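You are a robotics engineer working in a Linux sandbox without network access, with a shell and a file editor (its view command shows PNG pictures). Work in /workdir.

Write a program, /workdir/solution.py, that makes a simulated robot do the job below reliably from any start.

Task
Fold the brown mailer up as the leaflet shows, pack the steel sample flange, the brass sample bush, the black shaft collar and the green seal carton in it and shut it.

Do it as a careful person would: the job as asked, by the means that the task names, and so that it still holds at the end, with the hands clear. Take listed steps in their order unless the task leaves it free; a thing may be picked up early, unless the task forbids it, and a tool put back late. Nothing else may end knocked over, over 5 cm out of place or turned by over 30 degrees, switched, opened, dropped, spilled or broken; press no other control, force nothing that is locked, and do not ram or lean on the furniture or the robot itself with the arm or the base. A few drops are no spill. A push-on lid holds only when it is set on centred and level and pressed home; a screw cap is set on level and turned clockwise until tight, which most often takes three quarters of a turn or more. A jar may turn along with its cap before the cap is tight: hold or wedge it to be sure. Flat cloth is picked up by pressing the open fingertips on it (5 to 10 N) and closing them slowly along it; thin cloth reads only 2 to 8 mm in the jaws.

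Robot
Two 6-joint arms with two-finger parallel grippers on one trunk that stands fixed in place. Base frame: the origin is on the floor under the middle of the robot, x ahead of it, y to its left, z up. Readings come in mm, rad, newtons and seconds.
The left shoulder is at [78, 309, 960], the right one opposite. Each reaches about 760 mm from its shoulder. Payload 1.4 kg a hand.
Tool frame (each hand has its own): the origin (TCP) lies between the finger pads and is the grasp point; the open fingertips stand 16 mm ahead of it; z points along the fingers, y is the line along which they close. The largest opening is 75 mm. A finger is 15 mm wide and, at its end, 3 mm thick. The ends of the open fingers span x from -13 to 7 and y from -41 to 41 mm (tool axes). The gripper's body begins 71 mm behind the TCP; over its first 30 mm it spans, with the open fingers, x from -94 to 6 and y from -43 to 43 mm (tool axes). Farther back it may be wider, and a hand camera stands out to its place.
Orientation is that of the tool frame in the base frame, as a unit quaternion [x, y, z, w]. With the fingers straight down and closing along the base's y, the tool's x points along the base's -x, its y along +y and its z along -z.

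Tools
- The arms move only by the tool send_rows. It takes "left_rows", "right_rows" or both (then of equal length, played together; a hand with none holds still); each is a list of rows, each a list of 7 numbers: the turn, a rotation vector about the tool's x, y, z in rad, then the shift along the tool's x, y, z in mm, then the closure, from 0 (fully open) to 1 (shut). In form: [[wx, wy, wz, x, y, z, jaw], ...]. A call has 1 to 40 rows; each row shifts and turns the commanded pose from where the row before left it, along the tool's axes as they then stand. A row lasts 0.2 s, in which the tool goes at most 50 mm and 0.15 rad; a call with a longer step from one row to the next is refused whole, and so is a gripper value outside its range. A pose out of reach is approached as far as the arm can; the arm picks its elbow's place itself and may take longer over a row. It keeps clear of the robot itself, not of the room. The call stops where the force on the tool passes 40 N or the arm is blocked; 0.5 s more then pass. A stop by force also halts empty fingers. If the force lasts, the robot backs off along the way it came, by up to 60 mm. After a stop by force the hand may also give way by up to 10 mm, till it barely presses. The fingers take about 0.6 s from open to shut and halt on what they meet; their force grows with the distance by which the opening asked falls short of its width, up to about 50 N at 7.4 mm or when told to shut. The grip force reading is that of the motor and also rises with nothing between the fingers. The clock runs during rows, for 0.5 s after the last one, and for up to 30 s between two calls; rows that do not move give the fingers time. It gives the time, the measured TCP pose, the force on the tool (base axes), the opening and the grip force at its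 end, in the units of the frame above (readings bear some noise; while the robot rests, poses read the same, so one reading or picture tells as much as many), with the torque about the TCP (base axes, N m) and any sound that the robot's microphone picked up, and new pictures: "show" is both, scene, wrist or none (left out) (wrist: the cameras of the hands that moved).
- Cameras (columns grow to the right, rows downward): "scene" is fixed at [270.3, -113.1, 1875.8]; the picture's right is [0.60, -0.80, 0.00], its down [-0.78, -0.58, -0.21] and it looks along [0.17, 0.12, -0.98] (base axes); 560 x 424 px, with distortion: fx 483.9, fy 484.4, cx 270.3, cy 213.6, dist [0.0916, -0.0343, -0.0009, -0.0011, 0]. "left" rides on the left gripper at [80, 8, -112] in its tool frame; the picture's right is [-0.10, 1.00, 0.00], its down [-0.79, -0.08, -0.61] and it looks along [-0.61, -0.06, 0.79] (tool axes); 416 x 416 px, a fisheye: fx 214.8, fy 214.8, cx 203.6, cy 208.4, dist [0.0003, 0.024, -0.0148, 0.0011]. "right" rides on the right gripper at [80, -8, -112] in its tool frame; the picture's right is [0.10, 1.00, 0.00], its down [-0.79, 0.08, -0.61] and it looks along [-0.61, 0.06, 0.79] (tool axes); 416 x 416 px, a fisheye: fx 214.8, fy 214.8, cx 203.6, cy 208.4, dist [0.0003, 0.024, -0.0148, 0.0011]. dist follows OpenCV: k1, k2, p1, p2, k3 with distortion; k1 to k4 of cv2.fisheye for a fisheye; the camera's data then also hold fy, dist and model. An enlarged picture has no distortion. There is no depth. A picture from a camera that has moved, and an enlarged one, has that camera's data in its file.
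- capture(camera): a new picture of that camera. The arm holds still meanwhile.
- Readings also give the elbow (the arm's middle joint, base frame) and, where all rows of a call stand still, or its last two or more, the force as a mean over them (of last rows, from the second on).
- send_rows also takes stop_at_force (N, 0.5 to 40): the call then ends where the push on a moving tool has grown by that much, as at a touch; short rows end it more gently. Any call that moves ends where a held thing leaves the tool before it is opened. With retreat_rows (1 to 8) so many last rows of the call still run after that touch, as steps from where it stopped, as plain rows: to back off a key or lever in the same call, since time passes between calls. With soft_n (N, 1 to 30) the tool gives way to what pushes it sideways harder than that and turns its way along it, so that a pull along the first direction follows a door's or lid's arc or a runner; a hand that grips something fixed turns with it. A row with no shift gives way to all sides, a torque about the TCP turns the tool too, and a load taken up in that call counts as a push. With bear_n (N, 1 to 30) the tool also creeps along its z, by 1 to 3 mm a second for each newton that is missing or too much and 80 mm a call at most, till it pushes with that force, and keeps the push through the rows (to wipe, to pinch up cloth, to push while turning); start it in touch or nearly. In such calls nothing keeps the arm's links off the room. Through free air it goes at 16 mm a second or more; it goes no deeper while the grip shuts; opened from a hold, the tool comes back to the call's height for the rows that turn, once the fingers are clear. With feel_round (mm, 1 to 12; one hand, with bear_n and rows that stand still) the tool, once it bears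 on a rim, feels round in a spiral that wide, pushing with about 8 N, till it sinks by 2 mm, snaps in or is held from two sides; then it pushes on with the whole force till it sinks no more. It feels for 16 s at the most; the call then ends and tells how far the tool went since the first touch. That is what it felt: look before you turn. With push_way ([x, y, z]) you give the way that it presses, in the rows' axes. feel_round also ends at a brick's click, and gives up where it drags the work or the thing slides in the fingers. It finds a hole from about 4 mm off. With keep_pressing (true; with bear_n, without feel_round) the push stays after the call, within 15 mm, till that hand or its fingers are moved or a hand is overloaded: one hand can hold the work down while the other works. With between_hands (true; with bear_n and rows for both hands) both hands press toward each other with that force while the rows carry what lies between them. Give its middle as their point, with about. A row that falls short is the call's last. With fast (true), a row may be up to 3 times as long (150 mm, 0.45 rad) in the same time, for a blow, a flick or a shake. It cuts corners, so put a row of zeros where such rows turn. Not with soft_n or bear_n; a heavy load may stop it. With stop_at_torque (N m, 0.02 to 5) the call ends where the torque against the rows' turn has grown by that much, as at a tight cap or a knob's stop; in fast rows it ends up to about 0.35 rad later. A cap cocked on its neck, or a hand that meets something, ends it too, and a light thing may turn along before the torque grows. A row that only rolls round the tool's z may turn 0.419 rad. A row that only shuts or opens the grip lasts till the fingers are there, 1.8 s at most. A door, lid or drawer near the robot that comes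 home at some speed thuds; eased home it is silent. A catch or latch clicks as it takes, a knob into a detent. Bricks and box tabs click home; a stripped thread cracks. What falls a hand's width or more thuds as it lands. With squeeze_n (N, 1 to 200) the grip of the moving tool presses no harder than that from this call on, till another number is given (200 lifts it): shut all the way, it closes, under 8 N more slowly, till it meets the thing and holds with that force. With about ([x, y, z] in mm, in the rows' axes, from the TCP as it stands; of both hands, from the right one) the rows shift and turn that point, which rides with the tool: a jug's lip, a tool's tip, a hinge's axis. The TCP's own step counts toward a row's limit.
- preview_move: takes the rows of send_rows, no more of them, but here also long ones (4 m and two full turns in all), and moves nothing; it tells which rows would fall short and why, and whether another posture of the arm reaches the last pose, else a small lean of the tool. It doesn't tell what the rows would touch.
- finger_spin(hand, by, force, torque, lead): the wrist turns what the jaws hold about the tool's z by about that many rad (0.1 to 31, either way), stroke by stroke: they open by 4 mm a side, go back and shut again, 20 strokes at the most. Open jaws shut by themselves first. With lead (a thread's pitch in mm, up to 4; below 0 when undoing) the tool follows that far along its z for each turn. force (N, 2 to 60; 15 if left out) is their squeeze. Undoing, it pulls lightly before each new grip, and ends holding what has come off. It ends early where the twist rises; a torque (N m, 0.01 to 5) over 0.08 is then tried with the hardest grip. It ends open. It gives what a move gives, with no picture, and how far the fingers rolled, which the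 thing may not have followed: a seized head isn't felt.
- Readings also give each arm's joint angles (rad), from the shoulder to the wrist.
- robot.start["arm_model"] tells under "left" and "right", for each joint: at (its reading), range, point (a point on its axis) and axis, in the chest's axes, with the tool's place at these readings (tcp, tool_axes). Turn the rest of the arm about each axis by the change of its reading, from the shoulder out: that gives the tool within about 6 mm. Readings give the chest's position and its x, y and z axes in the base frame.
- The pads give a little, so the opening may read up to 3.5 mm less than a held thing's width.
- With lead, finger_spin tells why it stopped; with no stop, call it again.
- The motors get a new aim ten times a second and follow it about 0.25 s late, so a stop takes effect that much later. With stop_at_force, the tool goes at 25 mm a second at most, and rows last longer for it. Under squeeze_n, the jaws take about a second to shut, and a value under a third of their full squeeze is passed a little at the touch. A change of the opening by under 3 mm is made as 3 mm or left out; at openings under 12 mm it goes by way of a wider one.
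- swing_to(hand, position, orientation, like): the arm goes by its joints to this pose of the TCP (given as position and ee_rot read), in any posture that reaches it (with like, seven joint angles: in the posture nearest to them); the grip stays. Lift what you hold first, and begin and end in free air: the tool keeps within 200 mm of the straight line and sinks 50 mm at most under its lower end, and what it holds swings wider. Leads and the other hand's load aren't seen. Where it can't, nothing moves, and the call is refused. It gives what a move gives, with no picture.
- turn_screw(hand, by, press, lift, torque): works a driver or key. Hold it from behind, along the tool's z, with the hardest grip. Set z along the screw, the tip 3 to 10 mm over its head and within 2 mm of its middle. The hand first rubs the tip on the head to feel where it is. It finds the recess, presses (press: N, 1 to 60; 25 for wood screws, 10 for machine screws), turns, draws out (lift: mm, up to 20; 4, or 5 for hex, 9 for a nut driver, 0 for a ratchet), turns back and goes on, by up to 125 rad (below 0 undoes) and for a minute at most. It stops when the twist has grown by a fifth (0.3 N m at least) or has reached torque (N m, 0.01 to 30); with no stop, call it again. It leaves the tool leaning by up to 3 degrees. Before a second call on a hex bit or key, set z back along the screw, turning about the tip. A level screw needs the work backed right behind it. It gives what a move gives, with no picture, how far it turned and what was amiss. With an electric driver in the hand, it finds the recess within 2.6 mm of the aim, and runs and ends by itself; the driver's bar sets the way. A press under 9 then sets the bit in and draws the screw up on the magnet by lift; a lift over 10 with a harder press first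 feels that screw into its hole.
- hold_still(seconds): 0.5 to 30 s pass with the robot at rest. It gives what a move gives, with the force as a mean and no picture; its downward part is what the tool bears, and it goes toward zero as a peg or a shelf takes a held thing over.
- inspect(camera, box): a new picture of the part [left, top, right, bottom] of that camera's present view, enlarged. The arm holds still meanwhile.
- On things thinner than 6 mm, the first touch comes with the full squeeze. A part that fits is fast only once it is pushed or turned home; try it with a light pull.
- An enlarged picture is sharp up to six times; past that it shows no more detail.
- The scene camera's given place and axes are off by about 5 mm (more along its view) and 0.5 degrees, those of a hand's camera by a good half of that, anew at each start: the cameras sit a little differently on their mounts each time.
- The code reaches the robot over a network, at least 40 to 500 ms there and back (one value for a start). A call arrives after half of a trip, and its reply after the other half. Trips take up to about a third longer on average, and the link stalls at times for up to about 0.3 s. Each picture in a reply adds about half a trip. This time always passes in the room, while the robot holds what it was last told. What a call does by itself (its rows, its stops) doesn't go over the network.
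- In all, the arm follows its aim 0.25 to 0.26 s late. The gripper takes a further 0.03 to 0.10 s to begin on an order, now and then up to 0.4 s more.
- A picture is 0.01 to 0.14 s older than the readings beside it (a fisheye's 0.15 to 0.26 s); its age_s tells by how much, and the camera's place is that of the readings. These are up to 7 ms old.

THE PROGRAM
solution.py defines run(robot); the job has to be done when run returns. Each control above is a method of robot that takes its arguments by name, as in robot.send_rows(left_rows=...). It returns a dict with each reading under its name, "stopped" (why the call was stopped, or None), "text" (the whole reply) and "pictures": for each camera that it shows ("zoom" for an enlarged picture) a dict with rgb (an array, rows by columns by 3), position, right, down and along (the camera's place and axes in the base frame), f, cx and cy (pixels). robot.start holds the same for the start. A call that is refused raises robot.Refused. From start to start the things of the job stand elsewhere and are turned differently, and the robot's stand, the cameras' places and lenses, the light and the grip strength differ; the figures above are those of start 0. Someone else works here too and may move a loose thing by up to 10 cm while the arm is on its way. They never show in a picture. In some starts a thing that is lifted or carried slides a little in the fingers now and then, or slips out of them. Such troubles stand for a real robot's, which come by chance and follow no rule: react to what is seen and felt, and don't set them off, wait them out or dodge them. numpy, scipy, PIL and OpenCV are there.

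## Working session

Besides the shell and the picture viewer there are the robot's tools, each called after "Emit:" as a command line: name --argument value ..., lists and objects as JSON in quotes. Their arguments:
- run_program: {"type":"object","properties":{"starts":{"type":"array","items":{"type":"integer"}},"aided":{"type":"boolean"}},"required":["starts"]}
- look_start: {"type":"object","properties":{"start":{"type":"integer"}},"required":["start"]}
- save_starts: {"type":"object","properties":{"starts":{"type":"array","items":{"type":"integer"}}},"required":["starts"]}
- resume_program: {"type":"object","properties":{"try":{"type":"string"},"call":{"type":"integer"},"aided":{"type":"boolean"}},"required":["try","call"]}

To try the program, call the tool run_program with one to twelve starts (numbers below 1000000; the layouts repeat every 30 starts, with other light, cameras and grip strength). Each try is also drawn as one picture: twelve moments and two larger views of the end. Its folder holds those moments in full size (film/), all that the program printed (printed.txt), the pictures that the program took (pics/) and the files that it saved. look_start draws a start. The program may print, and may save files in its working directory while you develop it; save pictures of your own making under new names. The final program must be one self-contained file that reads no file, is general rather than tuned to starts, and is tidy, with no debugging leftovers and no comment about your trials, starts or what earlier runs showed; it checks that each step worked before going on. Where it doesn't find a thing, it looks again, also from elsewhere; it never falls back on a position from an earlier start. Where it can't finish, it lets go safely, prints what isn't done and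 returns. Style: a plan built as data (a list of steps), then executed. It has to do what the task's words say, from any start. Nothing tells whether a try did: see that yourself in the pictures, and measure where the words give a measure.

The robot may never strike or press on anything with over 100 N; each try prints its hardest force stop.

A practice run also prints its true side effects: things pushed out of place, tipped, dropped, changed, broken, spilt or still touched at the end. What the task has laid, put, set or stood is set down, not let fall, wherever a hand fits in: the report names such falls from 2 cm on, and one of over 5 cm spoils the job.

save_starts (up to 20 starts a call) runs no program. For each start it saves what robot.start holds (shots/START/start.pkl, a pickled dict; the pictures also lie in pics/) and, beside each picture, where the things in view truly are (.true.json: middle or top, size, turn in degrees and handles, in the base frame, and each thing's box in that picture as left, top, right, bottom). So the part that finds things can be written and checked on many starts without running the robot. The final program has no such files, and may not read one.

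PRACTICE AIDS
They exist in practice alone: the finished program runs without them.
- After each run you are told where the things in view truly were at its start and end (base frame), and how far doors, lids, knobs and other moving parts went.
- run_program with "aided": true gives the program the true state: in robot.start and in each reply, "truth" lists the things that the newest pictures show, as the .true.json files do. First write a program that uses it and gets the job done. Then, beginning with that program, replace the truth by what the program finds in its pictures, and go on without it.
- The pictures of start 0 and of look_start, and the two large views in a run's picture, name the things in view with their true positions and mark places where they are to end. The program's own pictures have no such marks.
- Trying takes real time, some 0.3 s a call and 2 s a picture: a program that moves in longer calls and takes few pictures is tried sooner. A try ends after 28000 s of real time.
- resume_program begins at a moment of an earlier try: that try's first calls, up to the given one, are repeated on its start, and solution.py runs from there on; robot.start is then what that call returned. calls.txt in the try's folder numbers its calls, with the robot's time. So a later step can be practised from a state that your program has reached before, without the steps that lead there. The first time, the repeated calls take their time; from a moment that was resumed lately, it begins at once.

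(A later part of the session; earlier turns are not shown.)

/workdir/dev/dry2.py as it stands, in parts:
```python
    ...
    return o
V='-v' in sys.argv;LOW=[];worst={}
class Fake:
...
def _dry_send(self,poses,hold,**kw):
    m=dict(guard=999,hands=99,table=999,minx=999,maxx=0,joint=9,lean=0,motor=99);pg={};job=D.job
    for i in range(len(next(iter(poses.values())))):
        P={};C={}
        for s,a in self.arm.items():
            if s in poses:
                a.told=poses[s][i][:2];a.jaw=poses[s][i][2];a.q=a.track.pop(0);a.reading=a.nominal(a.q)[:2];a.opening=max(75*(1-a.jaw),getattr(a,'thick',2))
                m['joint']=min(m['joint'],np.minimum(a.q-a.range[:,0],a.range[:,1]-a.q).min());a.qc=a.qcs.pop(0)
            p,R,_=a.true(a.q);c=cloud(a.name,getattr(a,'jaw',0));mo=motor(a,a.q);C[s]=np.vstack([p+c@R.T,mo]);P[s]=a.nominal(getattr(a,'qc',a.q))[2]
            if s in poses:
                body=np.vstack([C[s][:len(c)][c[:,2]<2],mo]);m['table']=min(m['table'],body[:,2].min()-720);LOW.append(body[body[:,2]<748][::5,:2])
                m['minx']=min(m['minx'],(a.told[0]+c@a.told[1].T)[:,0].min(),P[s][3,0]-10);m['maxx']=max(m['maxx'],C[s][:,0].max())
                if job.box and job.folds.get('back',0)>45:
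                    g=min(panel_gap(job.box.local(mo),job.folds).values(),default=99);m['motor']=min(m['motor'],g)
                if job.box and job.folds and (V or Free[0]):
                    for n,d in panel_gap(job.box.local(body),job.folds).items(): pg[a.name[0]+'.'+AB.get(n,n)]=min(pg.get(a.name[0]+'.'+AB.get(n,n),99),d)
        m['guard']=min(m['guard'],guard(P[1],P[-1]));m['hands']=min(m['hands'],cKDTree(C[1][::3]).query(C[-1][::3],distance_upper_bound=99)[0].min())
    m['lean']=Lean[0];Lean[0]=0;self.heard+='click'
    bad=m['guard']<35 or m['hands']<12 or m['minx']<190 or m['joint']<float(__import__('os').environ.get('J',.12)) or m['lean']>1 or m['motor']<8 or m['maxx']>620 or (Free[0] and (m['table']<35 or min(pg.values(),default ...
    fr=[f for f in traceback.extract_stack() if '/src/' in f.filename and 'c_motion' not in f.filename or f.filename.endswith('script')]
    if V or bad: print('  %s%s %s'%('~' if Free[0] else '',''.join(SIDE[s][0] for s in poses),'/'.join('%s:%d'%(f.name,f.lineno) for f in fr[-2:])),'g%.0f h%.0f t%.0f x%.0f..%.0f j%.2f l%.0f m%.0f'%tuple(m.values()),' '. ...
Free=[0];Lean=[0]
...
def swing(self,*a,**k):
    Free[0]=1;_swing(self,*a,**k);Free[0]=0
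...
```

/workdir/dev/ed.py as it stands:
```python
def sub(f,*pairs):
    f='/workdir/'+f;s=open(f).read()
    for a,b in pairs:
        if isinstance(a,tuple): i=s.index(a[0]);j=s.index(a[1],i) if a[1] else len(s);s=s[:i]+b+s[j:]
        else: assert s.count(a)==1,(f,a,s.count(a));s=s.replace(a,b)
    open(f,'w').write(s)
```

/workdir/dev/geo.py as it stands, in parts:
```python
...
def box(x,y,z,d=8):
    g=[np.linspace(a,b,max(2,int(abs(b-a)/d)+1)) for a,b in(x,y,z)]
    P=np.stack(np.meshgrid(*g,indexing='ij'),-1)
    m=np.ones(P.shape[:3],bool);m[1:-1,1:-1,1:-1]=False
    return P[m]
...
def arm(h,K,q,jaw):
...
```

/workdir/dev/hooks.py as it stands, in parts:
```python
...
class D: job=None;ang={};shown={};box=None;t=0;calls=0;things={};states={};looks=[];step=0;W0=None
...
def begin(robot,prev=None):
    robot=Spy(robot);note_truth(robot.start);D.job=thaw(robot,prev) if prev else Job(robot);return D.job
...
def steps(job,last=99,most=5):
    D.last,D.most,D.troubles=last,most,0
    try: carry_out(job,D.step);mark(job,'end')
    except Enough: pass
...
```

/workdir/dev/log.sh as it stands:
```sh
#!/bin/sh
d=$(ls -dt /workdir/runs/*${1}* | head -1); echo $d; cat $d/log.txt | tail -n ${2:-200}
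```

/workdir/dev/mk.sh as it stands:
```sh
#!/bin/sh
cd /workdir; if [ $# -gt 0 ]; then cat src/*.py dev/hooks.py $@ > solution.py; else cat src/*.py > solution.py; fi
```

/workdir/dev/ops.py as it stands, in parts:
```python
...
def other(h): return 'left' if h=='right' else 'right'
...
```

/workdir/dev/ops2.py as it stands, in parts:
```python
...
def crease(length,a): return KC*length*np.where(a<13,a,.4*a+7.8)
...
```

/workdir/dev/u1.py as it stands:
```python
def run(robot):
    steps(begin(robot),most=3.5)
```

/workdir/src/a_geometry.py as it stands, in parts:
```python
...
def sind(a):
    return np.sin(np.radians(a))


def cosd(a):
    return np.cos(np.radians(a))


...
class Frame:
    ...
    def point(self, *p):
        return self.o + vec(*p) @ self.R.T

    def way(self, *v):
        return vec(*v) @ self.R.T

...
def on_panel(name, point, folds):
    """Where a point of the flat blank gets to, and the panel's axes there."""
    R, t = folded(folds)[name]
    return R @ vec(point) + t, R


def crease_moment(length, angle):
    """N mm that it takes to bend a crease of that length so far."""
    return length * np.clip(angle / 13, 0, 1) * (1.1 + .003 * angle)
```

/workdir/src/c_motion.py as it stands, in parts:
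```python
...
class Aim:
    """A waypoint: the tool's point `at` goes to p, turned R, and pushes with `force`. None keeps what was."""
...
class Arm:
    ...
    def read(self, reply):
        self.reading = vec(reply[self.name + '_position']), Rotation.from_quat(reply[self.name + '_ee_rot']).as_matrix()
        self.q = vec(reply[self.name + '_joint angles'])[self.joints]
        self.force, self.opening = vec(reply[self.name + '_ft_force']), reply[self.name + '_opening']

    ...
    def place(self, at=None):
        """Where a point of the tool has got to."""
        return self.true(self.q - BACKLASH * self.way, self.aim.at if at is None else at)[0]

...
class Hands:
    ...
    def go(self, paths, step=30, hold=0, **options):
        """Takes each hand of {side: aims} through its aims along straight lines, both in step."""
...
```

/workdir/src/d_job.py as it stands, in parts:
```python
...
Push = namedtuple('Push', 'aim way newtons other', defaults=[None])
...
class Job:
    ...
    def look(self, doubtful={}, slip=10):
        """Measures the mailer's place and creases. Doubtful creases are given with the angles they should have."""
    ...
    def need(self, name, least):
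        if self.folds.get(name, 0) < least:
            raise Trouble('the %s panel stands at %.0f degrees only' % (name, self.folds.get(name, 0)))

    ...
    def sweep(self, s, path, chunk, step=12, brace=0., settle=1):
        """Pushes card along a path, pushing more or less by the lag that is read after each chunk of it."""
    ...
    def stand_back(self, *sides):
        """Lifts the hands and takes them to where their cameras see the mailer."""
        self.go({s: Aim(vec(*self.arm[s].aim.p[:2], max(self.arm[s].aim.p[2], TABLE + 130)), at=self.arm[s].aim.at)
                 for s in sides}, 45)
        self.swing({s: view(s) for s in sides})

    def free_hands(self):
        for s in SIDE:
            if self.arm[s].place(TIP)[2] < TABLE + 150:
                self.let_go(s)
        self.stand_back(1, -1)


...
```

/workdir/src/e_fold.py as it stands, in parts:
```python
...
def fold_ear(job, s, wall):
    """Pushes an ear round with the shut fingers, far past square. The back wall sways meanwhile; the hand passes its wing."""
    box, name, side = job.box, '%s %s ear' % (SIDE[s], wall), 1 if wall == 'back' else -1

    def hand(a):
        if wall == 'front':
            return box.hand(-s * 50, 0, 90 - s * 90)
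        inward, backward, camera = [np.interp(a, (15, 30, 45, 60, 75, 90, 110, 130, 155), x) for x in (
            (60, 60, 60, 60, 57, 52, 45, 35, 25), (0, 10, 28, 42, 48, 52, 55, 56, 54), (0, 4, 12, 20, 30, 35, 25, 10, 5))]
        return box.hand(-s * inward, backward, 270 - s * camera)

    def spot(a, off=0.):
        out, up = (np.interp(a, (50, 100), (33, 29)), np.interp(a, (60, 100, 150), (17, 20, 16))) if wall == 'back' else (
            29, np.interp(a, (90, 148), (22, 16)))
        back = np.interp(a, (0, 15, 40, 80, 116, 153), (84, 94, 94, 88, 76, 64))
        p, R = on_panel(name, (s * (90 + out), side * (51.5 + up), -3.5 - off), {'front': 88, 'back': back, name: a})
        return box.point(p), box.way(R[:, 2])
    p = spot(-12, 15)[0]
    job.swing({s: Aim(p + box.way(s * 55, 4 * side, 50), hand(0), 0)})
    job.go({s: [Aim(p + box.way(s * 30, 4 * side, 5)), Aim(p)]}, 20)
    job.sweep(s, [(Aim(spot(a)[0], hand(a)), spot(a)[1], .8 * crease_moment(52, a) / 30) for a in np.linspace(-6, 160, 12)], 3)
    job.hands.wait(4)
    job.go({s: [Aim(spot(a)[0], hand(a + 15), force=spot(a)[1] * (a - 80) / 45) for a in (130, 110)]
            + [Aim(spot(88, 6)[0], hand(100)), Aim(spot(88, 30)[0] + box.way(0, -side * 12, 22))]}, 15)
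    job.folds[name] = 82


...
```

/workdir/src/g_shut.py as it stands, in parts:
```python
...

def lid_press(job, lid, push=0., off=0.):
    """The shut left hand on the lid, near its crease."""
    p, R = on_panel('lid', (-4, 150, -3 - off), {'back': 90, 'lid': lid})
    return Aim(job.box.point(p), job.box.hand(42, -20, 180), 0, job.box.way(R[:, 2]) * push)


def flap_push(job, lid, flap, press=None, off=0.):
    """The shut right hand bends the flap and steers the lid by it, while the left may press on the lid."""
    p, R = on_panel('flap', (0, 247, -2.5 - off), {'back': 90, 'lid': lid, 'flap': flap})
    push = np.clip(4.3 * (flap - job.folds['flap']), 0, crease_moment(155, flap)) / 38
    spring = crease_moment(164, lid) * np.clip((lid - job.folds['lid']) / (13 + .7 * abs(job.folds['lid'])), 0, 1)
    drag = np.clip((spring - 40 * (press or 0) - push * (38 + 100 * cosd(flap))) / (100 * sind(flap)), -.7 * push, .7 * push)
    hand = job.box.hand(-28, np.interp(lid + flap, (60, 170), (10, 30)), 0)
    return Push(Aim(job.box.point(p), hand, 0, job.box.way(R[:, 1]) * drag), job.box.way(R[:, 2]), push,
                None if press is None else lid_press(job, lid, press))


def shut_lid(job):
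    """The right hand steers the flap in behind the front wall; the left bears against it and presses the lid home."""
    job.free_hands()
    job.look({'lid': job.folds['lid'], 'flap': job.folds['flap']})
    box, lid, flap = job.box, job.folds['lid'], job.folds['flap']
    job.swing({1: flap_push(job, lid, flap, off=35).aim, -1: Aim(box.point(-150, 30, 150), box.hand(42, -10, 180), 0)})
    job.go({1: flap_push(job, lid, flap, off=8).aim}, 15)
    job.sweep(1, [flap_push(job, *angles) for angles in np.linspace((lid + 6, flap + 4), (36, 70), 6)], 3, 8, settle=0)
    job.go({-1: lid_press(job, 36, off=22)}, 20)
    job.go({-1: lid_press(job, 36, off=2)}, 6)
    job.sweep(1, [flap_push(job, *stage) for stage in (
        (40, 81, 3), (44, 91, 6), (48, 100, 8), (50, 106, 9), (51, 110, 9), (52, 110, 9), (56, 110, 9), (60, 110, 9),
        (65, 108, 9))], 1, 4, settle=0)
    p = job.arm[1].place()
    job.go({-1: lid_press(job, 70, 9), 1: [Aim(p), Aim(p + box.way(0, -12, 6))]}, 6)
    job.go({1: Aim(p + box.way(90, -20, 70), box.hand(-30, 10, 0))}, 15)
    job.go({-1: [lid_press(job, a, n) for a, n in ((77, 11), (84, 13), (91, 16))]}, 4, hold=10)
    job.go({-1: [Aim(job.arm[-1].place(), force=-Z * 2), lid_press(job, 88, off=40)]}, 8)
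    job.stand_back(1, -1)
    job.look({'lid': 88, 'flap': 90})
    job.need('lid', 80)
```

```bash
cd /workdir; sed -n '/22 fold the flap/,$p' runs/063_start7/log.txt | cut -c1-150 | head -62
```

```text
== c526 t1049 22 fold the flap
c527 L -52,-54,34 e1,0,0 F-1,-0,2 op24
c528 L -89,-56,110 e-1,1,1 F-0,1,-1 op24
c529 L -89,-55,131 e-0,1,1 F-0,-0,-1 op24
   look c532 err -1,-1,0.4 lid -1(-0)
c535 fl=-3
c536 lid=-4 fl=77
c537 lid=1 fl=39
   look c543 err -2,-1,-0.1 lid 0(1) fl 38(39)
== c543 t1079 23 shut the lid
   look c547 err -2,-1,-0.2 lid 0(1) fl 38(39)
c548 R -4,60,217 e-4,2,4 F-1,1,1 L -150,30,150 e-0,0,-0 F0,-3,-0 @401,13,-90,0
c550 lid=20 fl=51
c551 R 2,-41,134 e2,4,1 F-2,1,2 lid=35 fl=66
c552 L -2,49,108 e2,0,-0 F-1,-1,-0
c553 L -4,35,96 e0,2,0 F1,4,-1
c554 R 4,-46,115 e4,1,-3 F-1,-2,3 L -5,28,92 e-1,-1,-1 F0,5,2 lid=43 fl=73
c555 R 4,-44,105 e4,2,-1 F1,-3,3 L -4,25,90 e-0,-1,-2 F1,7,5 lid=46 fl=82
c556 R 3,-45,95 e3,0,-1 F1,-4,2 L -4,22,86 e-0,-3,-4 F1,5,2 lid=52 fl=86
c557 R 3,-45,89 e3,-2,-1 F0,-4,2 L -4,21,85 e-0,-3,-4 F1,6,4 lid=56
c558 R 3,-42,86 e3,-1,-1 F-1,-4,0 L -4,20,84 e0,-3,-4 F-0,6,3 fl=93
c559 R 4,-41,85 e4,0,-0 F0,-5,2 L -5,20,84 e-1,-2,-4 F0,5,5 fl=97
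c560 R 1,-40,83 e1,3,4 F1,-5,3 L -4,19,83 e-0,-1,-3 F1,7,5 lid=59
c561 R -2,-40,80 e-2,4,8 F1,-3,4 L -4,19,82 e-0,1,-2 F1,5,7
c562 R -7,-42,76 e-7,4,11 F0,-3,4 L -4,20,82 e-0,3,1 F-0,6,9 fl=99
c563 L -5,14,74 e-1,-1,-4 F2,3,3 R -6,-55,81 e1,-1,-0 F-1,2,-0 lid=72 fl=57
c564 R 82,-62,147 e-1,-0,1 F-2,0,-1
c565 L -9,9,62 e-5,-2,-1 F-1,1,18 fw=91 lid=86 fl=44 @395,16,-90,0
c566 L -4,11,106 e-0,-2,0 F-0,-2,-1 lid=51
c567 R 83,-62,148 e-0,1,2 F-1,-0,0 L -3,10,131 e1,-3,1 F-1,-0,-1
   look c570 err -1,-0,0.5 lid 50(51) fl 47(45)
TROUBLE Trouble('the lid panel stands at 50 degrees only')
== c570 t1125 23 stand clear
   look c574 err -1,-0,0.5 lid 50(51) fl 47(45)
== c574 t1129 23 shut the lid
   look c578 err -1,-1,0.5 lid 50(51) fl 47(45)
c579 L -150,29,148 e-0,-1,-2 F1,-2,0
c580 R -1,-64,131 e-1,1,1 F-1,1,2
c581 R 1,-56,119 e1,4,1 F0,-1,-1 fl=53
c582 R 4,-35,130 e4,9,-2 F3,-2,-0
c583 L -4,47,109 e0,-2,1 F-1,-4,-0
c584 L -3,33,96 e1,-0,-0 F0,3,0
c585 R 3,-27,124 e3,20,5 F-1,2,1 L -5,16,88 e-1,-13,-6 F1,1,0 lid=55
TROUBLE Trouble('the card does not give way as it should')
== c585 t1149 23 stand clear
c586 R 3,-27,124 e1,-0,-0 F1,-2,-0 op22
c588 L -4,20,88 e2,4,0 F0,3,1 op22
c589 lid=51
   look c593 err -1,-1,0.5 lid 50(51) fl 54(53)
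== c593 t1159 23 shut the lid
   look c597 err -1,-1,0.5 lid 50(51) fl 54(53)
c598 L -151,29,150 e-1,-1,-0 F1,-2,-0
c599 R -0,-64,125 e-0,1,-0 F1,-0,1
c600 R 1,-57,114 e1,2,-2 F-1,-1,-2 fl=57
c601 R 1,-37,133 e1,8,0 F1,-1,0
c602 L -3,47,106 e1,-2,-2 F-2,-3,0
c603 L -3,32,95 e1,-1,-2 F1,3,-0
c604 R 1,-31,123 e1,15,4 F0,-0,1 L -5,16,88 e-1,-12,-5 F0,2,0 lid=54
c605 R -4,-23,122 e-4,24,15 F1,-1,0 L -8,4,83 e-4,-22,-9 F0,3,-0 lid=65
TROUBLE Trouble('the card does not give way as it should')
== c605 t1180 23 stand clear
c606 R -5,-23,121 e-0,0,-1 F0,-0,-0 op22
```

```bash
cd /workdir && sed -n '/23 shut/,$p' runs/063_start10/log.txt | cut -c1-150 | head -24; echo; sed -n '/23 shut/,$p' runs/063_start8/log.txt | cut -c1-150 | head -24
```

```text
== c555 t1050 23 shut the lid
   look c559 err -0,1,0.2 lid -1(-0) fl 39(40)
c560 R 5,58,207 e5,-2,-6 F3,-1,-2 op2 L -151,30,150 e-1,-0,-0 F1,-2,-0 lid=-6 fl=19 @395,46,-94,0 [flange in -37,-10,13] [bush in -21,32,13] [collar i
c561 R 4,48,206 e4,9,10 F0,3,3 op2 lid=-3
c562 R 1,8,200 e1,21,30 F1,2,9 op2 lid=12 fl=15 @394,48,-95,0
TROUBLE Trouble('the card does not give way as it should')
== c562 t1062 23 stand clear
c563 L -151,27,149 e-0,-3,-1 F-0,2,-1 op22
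c565 R 1,8,200 e1,22,30 F1,1,6 op2
c566 L -112,-12,183 e-4,4,3 F-1,3,1 lid=6 fl=36 @394,46,-95,0
   look c568 err 1,-0,0.3 lid 5(6) fl 35(36)
== c568 t1068 23 shut the lid
c569 L -66,-19,182 e-4,3,2 F-1,-0,-0
c570 L -66,-18,182 e-4,3,2 F-1,1,-0
   look c572 err 1,0,0.3 lid 6(6) fl 35(36)
c573 L -148,27,147 e2,-3,-3 F0,-3,-1 lid=2
c575 lid=21 fl=50
c576 R 1,-39,133 e1,5,0 F2,-2,4 lid=34 fl=72
c577 L -2,48,107 e2,-1,-0 F-1,-5,0
c578 L -2,33,96 e2,-0,-0 F-0,4,-0
c579 R 0,-43,118 e0,3,0 F-0,-3,4 L -1,27,93 e3,-2,-0 F-0,5,2 lid=40 fl=82
c580 R 0,-40,110 e0,7,4 F-0,-5,2 L -2,24,91 e2,-2,-1 F-1,7,4 fl=94
c581 R -1,-39,101 e-1,6,5 F1,-3,2 L -1,22,89 e3,-3,-1 F-0,7,5 lid=46 fl=103
c582 R -0,-39,93 e-0,4,3 F-0,-3,1 L -1,20,87 e3,-4,-2 F0,5,3 lid=50 fl=108

== c519 t892 23 shut the lid
   look c523 err -1,-0,-0.1 lid 0(0) fl 40(39)
c526 lid=18 fl=51
c527 R -0,-38,137 e-0,6,5 F-1,1,4 lid=32 fl=72
c528 L -4,49,109 e0,-0,1 F-1,-5,-1
c529 L -5,34,96 e-1,1,0 F1,4,0
c530 R 2,-41,120 e2,5,2 F1,-3,3 L -4,26,92 e0,-3,-1 F-0,-1,1 lid=38 fl=84
c531 R 1,-36,110 e1,11,4 F1,-4,2 L -4,25,92 e0,-2,0 F-0,6,2 fl=102
c532 R 2,-38,100 e2,7,5 F1,-3,1 L -4,21,89 e-0,-3,-1 F0,6,4 lid=46 fl=106
c533 R -1,-39,96 e-1,4,6 F1,-3,1 L -4,19,87 e-0,-4,-2 F-1,4,5 lid=49
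c534 R -1,-40,90 e-1,1,3 F1,-3,2 L -4,18,85 e-0,-5,-3 F0,6,4 lid=52 fl=108
c535 R -0,-40,90 e-0,1,4 F0,-3,1 L -4,18,85 e-0,-5,-3 F1,8,6
c536 R -1,-42,83 e-1,2,4 F-0,-4,2 L -4,16,83 e-0,-4,-3 F-0,4,4 lid=57
c537 R -0,-44,73 e-0,1,0 F1,-3,1 L -5,15,79 e-1,-4,-4 F1,4,4 lid=63
c538 R -1,-45,66 e-1,2,2 F-0,-4,0 L -4,13,77 e0,-3,-4 F1,5,6 lid=68
c539 L -4,13,74 e-0,-2,-4 F-0,3,4 R -0,-57,71 e0,0,-1 F-1,1,-1 lid=72 fl=103
c540 R 88,-65,139 e-1,0,3 F-1,1,-1
c541 L -5,13,60 e-1,2,-3 F-1,1,18 lid=91 fl=88
c542 L -2,12,104 e2,-1,-2 F0,-0,-1
c543 R 88,-64,139 e-1,1,3 F-0,0,-0 L -1,12,129 e3,-1,-1 F-0,-2,-1
   look c546 err -0,-0,-0.2 lid 83(91) fl 89(88) rt 87(80)
== c546 t932 end
```

```bash
cd /workdir && grep -o "@[0-9,-]*" runs/063_start7/log.txt | tail -4 | tr '\n' ' '; for d in runs/063_* runs/060_*; do sed -n '/shut the lid/,$p' $d/log.txt | sed -n 2,5p | grep -o "@[0-9,-]*" | tr '\n' ' '; done; echo; sed -i "s/min(pg.values(),default=99)<8))/min(pg.values(),default=99)<GAP))/; s/for x in pg.items() if x\[1\]<8)/for x in pg.items() if x[1]<(GAP if Free[0] else 8))/; s/^V='-v' in sys.argv;/GAP=float(__import__('os').environ.get('GAP',8));V='-v' in sys.argv;/" dev/dry2.py; GAP=24 python3 dev/dry2.py dev/u1.py 14 | grep "~" | grep "\.[a-z]*:" | cut -c1-150
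```

```text
@395,3,-94,0 @401,13,-90,0 @395,16,-90,0 @393,17,-90,0 @395,46,-94,0 @394,48,-95,0 @389,7,-92,0 @401,13,-90,0 @425,3,-91,0 @401,15,-89,0 
  ~r fold_ears:224/fold_ear:206 g166 h84 t58 x338..619 j0.49 l0 m99 r.rw:9 
  ~r fold_ears:224/fold_ear:206 g226 h99 t23 x238..434 j0.40 l0 m99 r.rfe:23 r.ro:22 r.rt:20 r.ri:20 
  ~l fold_ears:224/fold_ear:206 g226 h99 t23 x238..434 j0.40 l0 m99 l.lfe:23 l.lo:22 l.lt:20 l.li:20 
  ~l fold_wing:25/hold_front:156 g136 h99 t109 x287..464 j0.73 l0 m99 l.lw:24 
  ~rl free_hands:86/stand_back:80 g149 h99 t136 x286..472 j0.64 l0 m99 l.lw:14 
  ~rl attempt:45/fold_flap:57 g185 h99 t191 x309..551 j0.57 l0 m99 r.fl:22 
  ~rl attempt:45/shut_lid:90 g156 h88 t155 x337..548 j0.48 l0 m99 r.fl:8 
  ~rl shut_lid:103/stand_back:80 g131 h42 t138 x267..544 j0.59 l0 m99 r.fl:22 l.lid:-1 l.fl:-1 l.lw:17 
```

```bash
cd /workdir && python3 - <<'E'
exec(open('dev/ed.py').read())
sub('src/e_fold.py',("    job.swing({s: Aim(p + box.way(s * 55, 4 * side, 50), hand(0), 0)})\n","    if wall == 'back':\n        job.swing({s: Aim(box.point(s * 190, 0, 140), hand(0), 0)}, hold=0)\n    job.swing({s: Aim(p + box.way(s * 55, 4 * side, 50), hand(0), 0)})\n"))
sub('src/g_shut.py',(('def lid_press(job',None),'''def lid_press(job, lid, push=0., off=0.):
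    """The shut left hand on the lid, near its crease."""
    p, R = on_panel('lid', (-4, 150, -3 - off), {'back': 90, 'lid': lid})
    return Aim(job.box.point(p), job.box.hand(42, -20, 180), 0, job.box.way(R[:, 2]) * push)


def flap_push(job, lid, flap, press=None, off=0.):
    """The shut right hand bends the flap and steers the lid by it, while the left may press on the lid."""
    p, R = on_panel('flap', (0, 247, -2.5 - off), {'back': 90, 'lid': lid, 'flap': flap})
    push = np.clip(4.3 * (flap - job.folds['flap']), 0, crease_moment(155, flap)) / 38
    spring = crease_moment(164, lid) * np.clip((lid - job.folds['lid']) / (13 + .7 * abs(job.folds['lid'])), 0, 1)
    drag = np.clip((spring - 40 * (press or 0) - push * (38 + 100 * cosd(flap))) / (100 * sind(flap)), -.7 * push, .7 * push)
    hand = job.box.hand(-28, np.interp(lid + flap, (60, 170), (10, 30)), 0)
    return Push(Aim(job.box.point(p), hand, 0, job.box.way(R[:, 1]) * drag), job.box.way(R[:, 2]), push,
                None if press is None else lid_press(job, lid, press))


def tuck_flap(job):
    """The right hand steers the flap in behind the front wall, while the left bears against it on the lid."""
    job.free_hands()
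    job.look({'lid': job.folds['lid'], 'flap': job.folds['flap']})
    lid, flap = job.folds['lid'], job.folds['flap']
    near = flap_push(job, lid, flap, off=35).aim
    job.swing({1: Aim(near.p + job.box.way(120, 0, 10), near.R, 0), -1: Aim(job.box.point(-150, 30, 150), job.box.hand(42, -10, 180), 0)})
    job.go({1: near})
    job.go({1: flap_push(job, lid, flap, off=8).aim}, 15)
    met = max(36, lid + 3), max(70, flap + 10)
    job.sweep(1, [flap_push(job, *angles) for angles in np.linspace((min(lid + 6, met[0]), flap + 4), met, 6)], 3, 8, settle=0)
    job.look({'lid': met[0], 'flap': met[1]})
    job.folds.update(lid=lid, flap=flap)
    job.go({-1: lid_press(job, met[0], off=22)}, 20)
    job.go({-1: lid_press(job, met[0], off=2)}, 6)
    job.sweep(1, [flap_push(job, max(a, met[0]), b, press) for a, b, press in (
        (40, 81, 3), (44, 91, 6), (48, 100, 8), (50, 106, 9), (51, 110, 9), (52, 110, 9), (56, 110, 9), (60, 110, 9),
        (65, 108, 9))], 1, 4, settle=0)
    p = job.arm[1].place()
    job.go({-1: lid_press(job, 70, 9), 1: [Aim(p), Aim(p + job.box.way(0, -12, 6))]}, 6)
    job.go({1: Aim(p + job.box.way(90, -20, 70), job.box.hand(-30, 10, 0))}, 15)
    job.look({'lid': 71, 'flap': 100})
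    job.need('flap', 82)


def shut_lid(job):
    """Tucks the flap in and presses the lid home."""
    tuck_flap(job)
    job.go({-1: [lid_press(job, a, n) for a, n in ((77, 11), (84, 13), (91, 16))]}, 4, hold=10)
    job.go({-1: [Aim(job.arm[-1].place(), force=-Z * 2), lid_press(job, 88, off=40)]}, 8)
    job.stand_back(1, -1)
    job.look({'lid': 88, 'flap': 90})
    job.need('lid', 78)
'''))
E
GAP=24 python3 dev/dry2.py dev/u1.py 14 | grep "fold_ear\|tuck\|shut_lid\|TROUB" | cut -c1-150; grep -n "== .* 23 shut" runs/063_start7/log.txt runs/063_start10/log.txt; for d in runs/063_* runs/060_*; do grep "look.*lid [78].(9" $d/log.txt | tail -1 | grep -o "lid [0-9(]*" | tr '\n' ' '; done
```

```text
  ~r fold_ears:226/fold_ear:208 g226 h99 t23 x238..434 j0.40 l0 m99 r.rfe:23 r.ro:22 r.rt:20 r.ri:20 
  ~l fold_ears:226/fold_ear:208 g226 h99 t23 x238..434 j0.40 l0 m99 l.lfe:23 l.lo:22 l.lt:20 l.li:20 
runs/063_start7/log.txt:403:== c543 t1079 23 shut the lid
runs/063_start7/log.txt:428:== c574 t1129 23 shut the lid
runs/063_start7/log.txt:443:== c593 t1159 23 shut the lid
runs/063_start7/log.txt:460:== c613 t1190 23 shut the lid
runs/063_start10/log.txt:415:== c555 t1050 23 shut the lid
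runs/063_start10/log.txt:426:== c568 t1068 23 shut the lid
lid 86(91 lid 86(91 lid 86(91 lid 83(91 lid 85(91 lid 83(91 lid 83(91 lid 84(91 lid 85(91 lid 83(91 lid 85(91 lid 87(91 lid 83(91 lid 89(91 lid 86(91 lid 83(91 
```

```bash
cd /workdir && cat > dev/u2.py <<'E'
def run(robot):
    job=begin(robot,'063_start7');first=[1];inner=flap_push
    def off(job,*a,**k):
        p=inner(job,*a,**k)
        if D.troubles<1:
            p.aim.p=p.aim.p+job.box.way(0,-7,0)
            if p.other: p.other.p=p.other.p+job.box.way(0,-7,0)
        return p
    globals()['flap_push']=off
    steps(job,most=3)
E
sh dev/mk.sh dev/u2.py; sed -n 543,544p runs/063_start7/calls.txt
```

```text
543 1079.5 s capture
544 1082.0 s send_rows
```

Emit:
resume_program --try "063_start7" --call 543 --aided true

```text
start 7: the program ran to its end; ended at 1210 s after 86 calls; force stops 0; side effects: sample box lid is still touched; picture: runs/064_start7/film.png
truly, at the start (base frame, mm): brown mailer middle [433.0, -92.0, 721.0], turned -81.0 degrees; steel sample flange middle [423.0, 196.0, 729.0], turned -154.0 degrees; brown mailer inside top [437.0, -92.0, 723.0], turned -81.0 degrees; brass sample bush middle [573.0, 195.0, 730.0], turned -97.0 degrees; black shaft collar middle [561.0, -293.0, 729.0], turned 113.0 degrees; green seal carton middle [363.0, -327.0, 729.0], turned 10.0 degrees; brown mailer left front ear middle [338.0, 7.0, 721.0], turned to -0.0 degrees (shut 90.0, open 0.0); brown mailer left inner wall middle [405.0, 92.0, 721.0], turned to -0.0 degrees (shut 90.0, open 0.0); brown mailer left wall top middle [410.0, 61.0, 721.0], turned to -0.0 degrees (shut 90.0, open 0.0); brown mailer left outer wall middle [414.0, 29.0, 721.0], turned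 to -0.0 degrees (shut 90.0, open 0.0); brown mailer front wall middle [354.0, -105.0, 721.0], turned to 0.0 degrees (shut 90.0, open 0.0); brown mailer left back ear middle [494.0, 31.0, 721.0], turned to 0.0 degrees (shut 90.0, open 0.0); brown mailer right front ear middle [372.0, -216.0, 721.0], turned to -0.0 degrees (shut 90.0, open 0.0); brown mailer right outer wall middle [451.0, -214.0, 721.0], turned to -0.0 degrees (shut 90.0, open 0.0); brown mailer right wall top middle [456.0, -246.0, 721.0], turned to -0.0 degrees (shut 90.0, open 0.0); brown mailer back wall middle [513.0, -80.0, 721.0], turned to -0.0 degrees (shut 90.0, open 0.0)
truly, at the end (base frame, mm): brown mailer middle [352.0, 11.0, 721.0], turned -88.0 degrees; green seal carton middle [335.0, -10.0, 732.0], turned 91.0 degrees; brown mailer lid middle [359.0, 12.0, 804.0], turned to 59.0 degrees (shut 90.0, open 0.0); brown mailer tuck flap middle [290.0, 10.0, 824.0], turned to 40.1 degrees (shut 90.0, open 0.0); brown mailer left lid wing middle [346.0, 92.0, 786.0], turned to 93.5 degrees (shut 90.0, open 0.0); brown mailer back wall middle [403.0, 13.0, 751.0], turned to 91.3 degrees (shut 90.0, open 0.0); brown mailer left wall top middle [349.0, 101.0, 780.0], turned to 80.2 degrees (shut 90.0, open 0.0); brown mailer front wall middle [300.0, 10.0, 750.0], turned to 89.6 degrees (shut 90.0, open 0.0); brown mailer left outer wall middle [349.0, 105.0, 751.0], turned to 89.6 degrees (shut 90.0, open 0.0); brown mailer right lid wing middle [350.0, -69.0, 786.0], turned to 94.0 degrees (shut 90.0, open 0.0); brown mailer right wall top middle [354.0, -79.0, 780.0], turned to 82.5 degrees (shut 90.0, open 0.0); brown mailer right inner wall middle [354.0, -75.0, 752.0], turned to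 96.7 degrees (shut 90.0, open 0.0); brown mailer right outer wall middle [354.0, -82.0, 751.0], turned to 89.6 degrees (shut 90.0, open 0.0); brown mailer right front ear middle [325.0, -80.0, 749.0], turned to 89.4 degrees (shut 90.0, open 0.0)
truly, parts that move: brown mailer left front ear turns from 90 (shut) to 0 (open) degrees: -0 at the start, -13.3 to 161.4 on the way, 89.5 at the end; brown mailer left inner wall turns from 90 (shut) to 0 (open) degrees: -0 at the start, -0 to 110.2 on the way, 99 at the end; brown mailer left wall top turns from 90 (shut) to 0 (open) degrees: -0 at the start, -0 to 98.4 on the way, 80.2 at the end; brown mailer left outer wall turns from 90 (shut) to 0 (open) degrees: -0 at the start, -0 to 90.5 on the way, 89.6 at the end; brown mailer front wall turns from 90 (shut) to 0 (open) degrees: 0 at the start, 0 to 142.8 on the way, 89.6 at the end; brown mailer left back ear turns from 90 (shut) to 0 (open) degrees: 0 at the start, -17.6 to 160 on the way, 89.5 at the end; brown mailer right front ear turns from 90 (shut) to 0 (open) degrees: -0 at the start, -13.3 to 161.7 on the way, 89.4 at the end; brown mailer right outer wall turns from 90 (shut) to 0 (open) degrees: -0 at the start, -0.2 to 90.5 on the way, 89.6 at the end
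Could not shut the lid: the card does not give way as it should.
Could not shut the lid: the card does not give way as it should.
Could not shut the lid: the card does not give way as it should.
Could not shut the lid: the card does not give way as it should.
```

```bash
cd /workdir; sh dev/log.sh | cut -c1-150
```

```text
/workdir/runs/064_start7
resumed at 1078.8 1079.5 step 23
== c543 t1080 23 shut the lid
c544 lfe=89 li=100 lt=80 lo=90 fw=89 lbe=90 rfe=89 ro=90 rt=82 bw=89 ri=97 rbe=89 rw=94 lw=94 fl=39 @395,2,-93,0
   look c547 err -2,-1,-0.2 lid 0(1) fl 38(39)
c551 lid=20 fl=49
c552 R -1,-46,135 e-1,6,2 F-3,1,2 lid=35 fl=66
   look c554 err -3,-2,-0.5 lid 36(35) fl 67(66)
c555 L -4,47,110 e-0,-2,2 F-1,-6,-0
c556 L -3,34,94 e1,1,-2 F1,3,-0
c557 R 2,-52,116 e2,2,-2 F1,-4,4 L -4,23,94 e-0,1,0 F0,5,1 lid=43 fl=71
c558 R 2,-50,106 e2,3,0 F0,-4,3 L -5,18,90 e-1,-1,-2 F0,4,3 lid=49 fl=75
c559 R -0,-48,99 e-0,4,4 F1,-4,4 L -5,8,81 e-1,-9,-9 F0,4,3 lid=64 fl=50
c560 R -6,-28,107 e-6,21,17 F0,-0,2 L -10,-10,79 e-6,-26,-10 F1,2,2 lid=68 fl=40 @379,7,-93,0
TROUBLE Trouble('the card does not give way as it should')
== c560 t1107 23 stand clear
c561 R -5,-27,107 e1,1,0 F0,-2,-0 op22
c563 L -5,-3,83 e4,7,4 F-0,3,1 op22 lid=63 @375,7,-92,0
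c564 L -59,9,142 e-1,-1,-0 F1,2,-1 op22 lid=40
c565 L -58,9,142 e-1,-1,-0 F0,0,-1 op22
   look c568 err -0,-0,0.4 lid 39(40) fl 41(40)
== c568 t1118 23 shut the lid
   look c572 err -1,-0,0.4 lid 39(40) fl 41(40)
c573 L -150,29,149 e-0,-1,-1 F0,-2,0
c576 R 0,-51,133 e0,2,0 F-1,0,1 lid=45 fl=43
c577 R 2,-43,124 e2,9,2 F0,-1,2 lid=50
   look c579 err -2,-2,0.3 lid 51(50) fl 46(45)
c580 L -4,42,107 e-0,-2,-0 F-1,-1,0
c581 L -3,30,93 e1,0,-1 F-0,2,-0
c582 R 3,-30,121 e3,19,6 F0,-1,2 L -4,19,89 e-0,-9,-4 F-0,2,-0 lid=53
c583 R -3,-17,123 e-3,30,16 F1,-1,1 L -7,6,83 e-3,-20,-9 F1,2,2 lid=61 fl=40 @368,9,-91,0
TROUBLE Trouble('the card does not give way as it should')
== c583 t1141 23 stand clear
c584 R -2,-16,122 e0,1,-0 F2,-1,0 op22
c586 L -4,12,87 e3,6,4 F0,3,-0 op22 lid=57 @364,9,-91,0
c587 L -57,24,147 e-2,-2,-0 F-2,-3,-1 op22 lid=40
c588 L -57,24,147 e-1,-2,0 F-0,0,-1 op22
   look c591 err -1,-1,-0.2 lid 39(40) fl 40(40)
== c591 t1151 23 shut the lid
   look c595 err -1,-1,-0.1 lid 39(40) fl 41(40)
c596 L -151,29,149 e-1,-1,-1 F1,-0,0
c599 R 1,-51,133 e1,2,0 F-0,1,2 lid=45 fl=43
c600 R 2,-43,123 e2,8,1 F1,-1,2 lid=50
   look c602 err -2,-1,-0.2 lid 51(50) fl 46(46)
c603 L -5,44,108 e-1,-1,0 F-2,-4,0
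c604 L -4,29,93 e0,-0,-1 F1,4,-1
c605 R 3,-32,121 e3,16,6 F-0,-1,3 L -5,19,90 e-1,-9,-3 F0,3,0 lid=54 @366,10,-91,0
c606 R -2,-17,122 e-2,29,16 F-1,0,1 L -7,11,86 e-3,-16,-6 F2,6,1 lid=58 fl=40 @363,10,-91,0
TROUBLE Trouble('the card does not give way as it should')
== c606 t1176 23 stand clear
c607 R -3,-17,122 e-0,1,-1 F1,-1,0 op22
c609 L -4,16,87 e3,6,1 F-0,2,-0 op22 lid=55 @358,9,-90,0
c610 L -57,30,148 e-2,1,-2 F1,1,-1 op22 lid=40
c611 L -57,30,148 e-2,1,-2 F0,1,0 op22
   look c614 err -0,-1,-0.2 lid 39(40) fl 41(40)
== c614 t1186 23 shut the lid
   look c618 err -0,-1,-0.2 lid 39(40) fl 41(40)
c622 R 2,-51,131 e2,2,-2 F0,0,2 lid=46 fl=42
c623 R 1,-42,123 e1,9,0 F-1,0,1 lid=52
   look c625 err -2,-2,-0.3 lid 52(52) fl 45(45)
c626 L -4,42,107 e-0,-3,-1 F-1,-3,-0
c627 L -5,30,93 e-1,1,-1 F1,4,-0
c628 R 4,-30,121 e4,18,5 F2,-1,2 L -8,19,88 e-4,-8,-4 F1,4,1 lid=54
c629 R -3,-18,123 e-3,28,17 F1,1,1 L -11,7,84 e-7,-20,-8 F-0,2,1 lid=59 @352,11,-88,0
TROUBLE Trouble('the card does not give way as it should')
== c629 t1209 enough
```

```bash
cd /workdir && cat > dev/tuck.py <<'E'
import re,sys,glob,numpy as np
for d in sorted(sum([glob.glob('/workdir/runs/%s*'%r) for r in sys.argv[1:]],[])):
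    t=open(d+'/log.txt').read()
    for part in re.split(r'== .* shut the lid\n',t)[1:]:
        lid,fl,o=0,39,[]
        for l in part.split('==')[0].split('\n'):
            a=re.search(r'lid=(-?\d+)',l);b=re.search(r'fl=(-?\d+)',l)
            if a: lid=int(a[1])
            if b: fl=int(b[1])
            if (a or b) and 33<lid<75: o.append('%d/%d'%(lid,fl)+('(%.0f)'%(100-99.5*np.sin(np.radians(lid))-51.5*np.sin(np.radians(lid+fl))) if 53<lid<66 else ''))
        print(d.split('/')[-1][1:].replace('start',''),*o)
E
python3 dev/tuck.py 060 063 | cut -c1-140
```

```text
60_1 38/83 41/96 46/102 49/105 49/109 56/109(4) 62/106(1) 66/106
60_11 36/66 43/79 46/88 51/97 53/104 53/109 61/105(1) 65/105(1) 70/105
60_2 35/68 42/80 42/92 50/99 50/105 53/108 53/111 58/111(6) 63/111(6) 68/107
60_24 35/68 42/80 45/91 49/99 52/99 52/108 58/108(3) 62/108(3) 68/108
60_6 35/68 40/81 40/94 47/100 52/107 54/107(3) 59/107(2) 64/107(3) 69/107
63_10
63_10 34/72 40/82 40/94 46/103 50/108 50/110 56/110(5) 62/110(5) 68/107
63_12 37/65 45/74 45/89 52/99 55/99(-4) 55/105(1) 61/105(1) 65/109(4) 69/109
63_13 36/69 44/78 44/90 49/101 54/101(-2) 54/104(0) 61/107(2) 66/107 70/104
63_15 34/69 40/79 43/96 48/104 52/106 54/106(2) 58/110(5) 60/110(5) 66/110 74/102
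63_16 35/67 42/82 44/94 50/99 53/105 60/108(3) 64/110(5) 68/110 73/102
63_17 34/69 41/81 41/95 49/102 53/106 53/110 61/110(5) 66/105 72/105
63_18 36/69 44/78 48/89 52/99 55/105(1) 55/109(4) 61/109(4) 64/112(7) 69/112
63_3 35/68 44/80 44/94 50/100 53/106 53/109 55/109(4) 60/109(4) 64/112(7) 68/112 71/103
63_4 40/84 40/98 48/102 48/107 54/107(3) 58/107(2) 63/107(2) 68/107
63_7 35/66 43/73 46/82 52/86 56/86(-14) 56/93(-9) 56/97(-6) 59/97(-6) 59/99(-5) 72/57 51/44
63_7 55/53(-30)
63_7 54/57(-29) 65/57(-34)
63_7 55/39(-33)
63_8 38/84 38/102 46/106 49/106 52/108 57/108(3) 63/108(3) 68/108 72/103
63_9 34/69 42/78 42/92 48/103 50/108 53/108 60/108(3) 63/108(3) 70/108 70/103
```

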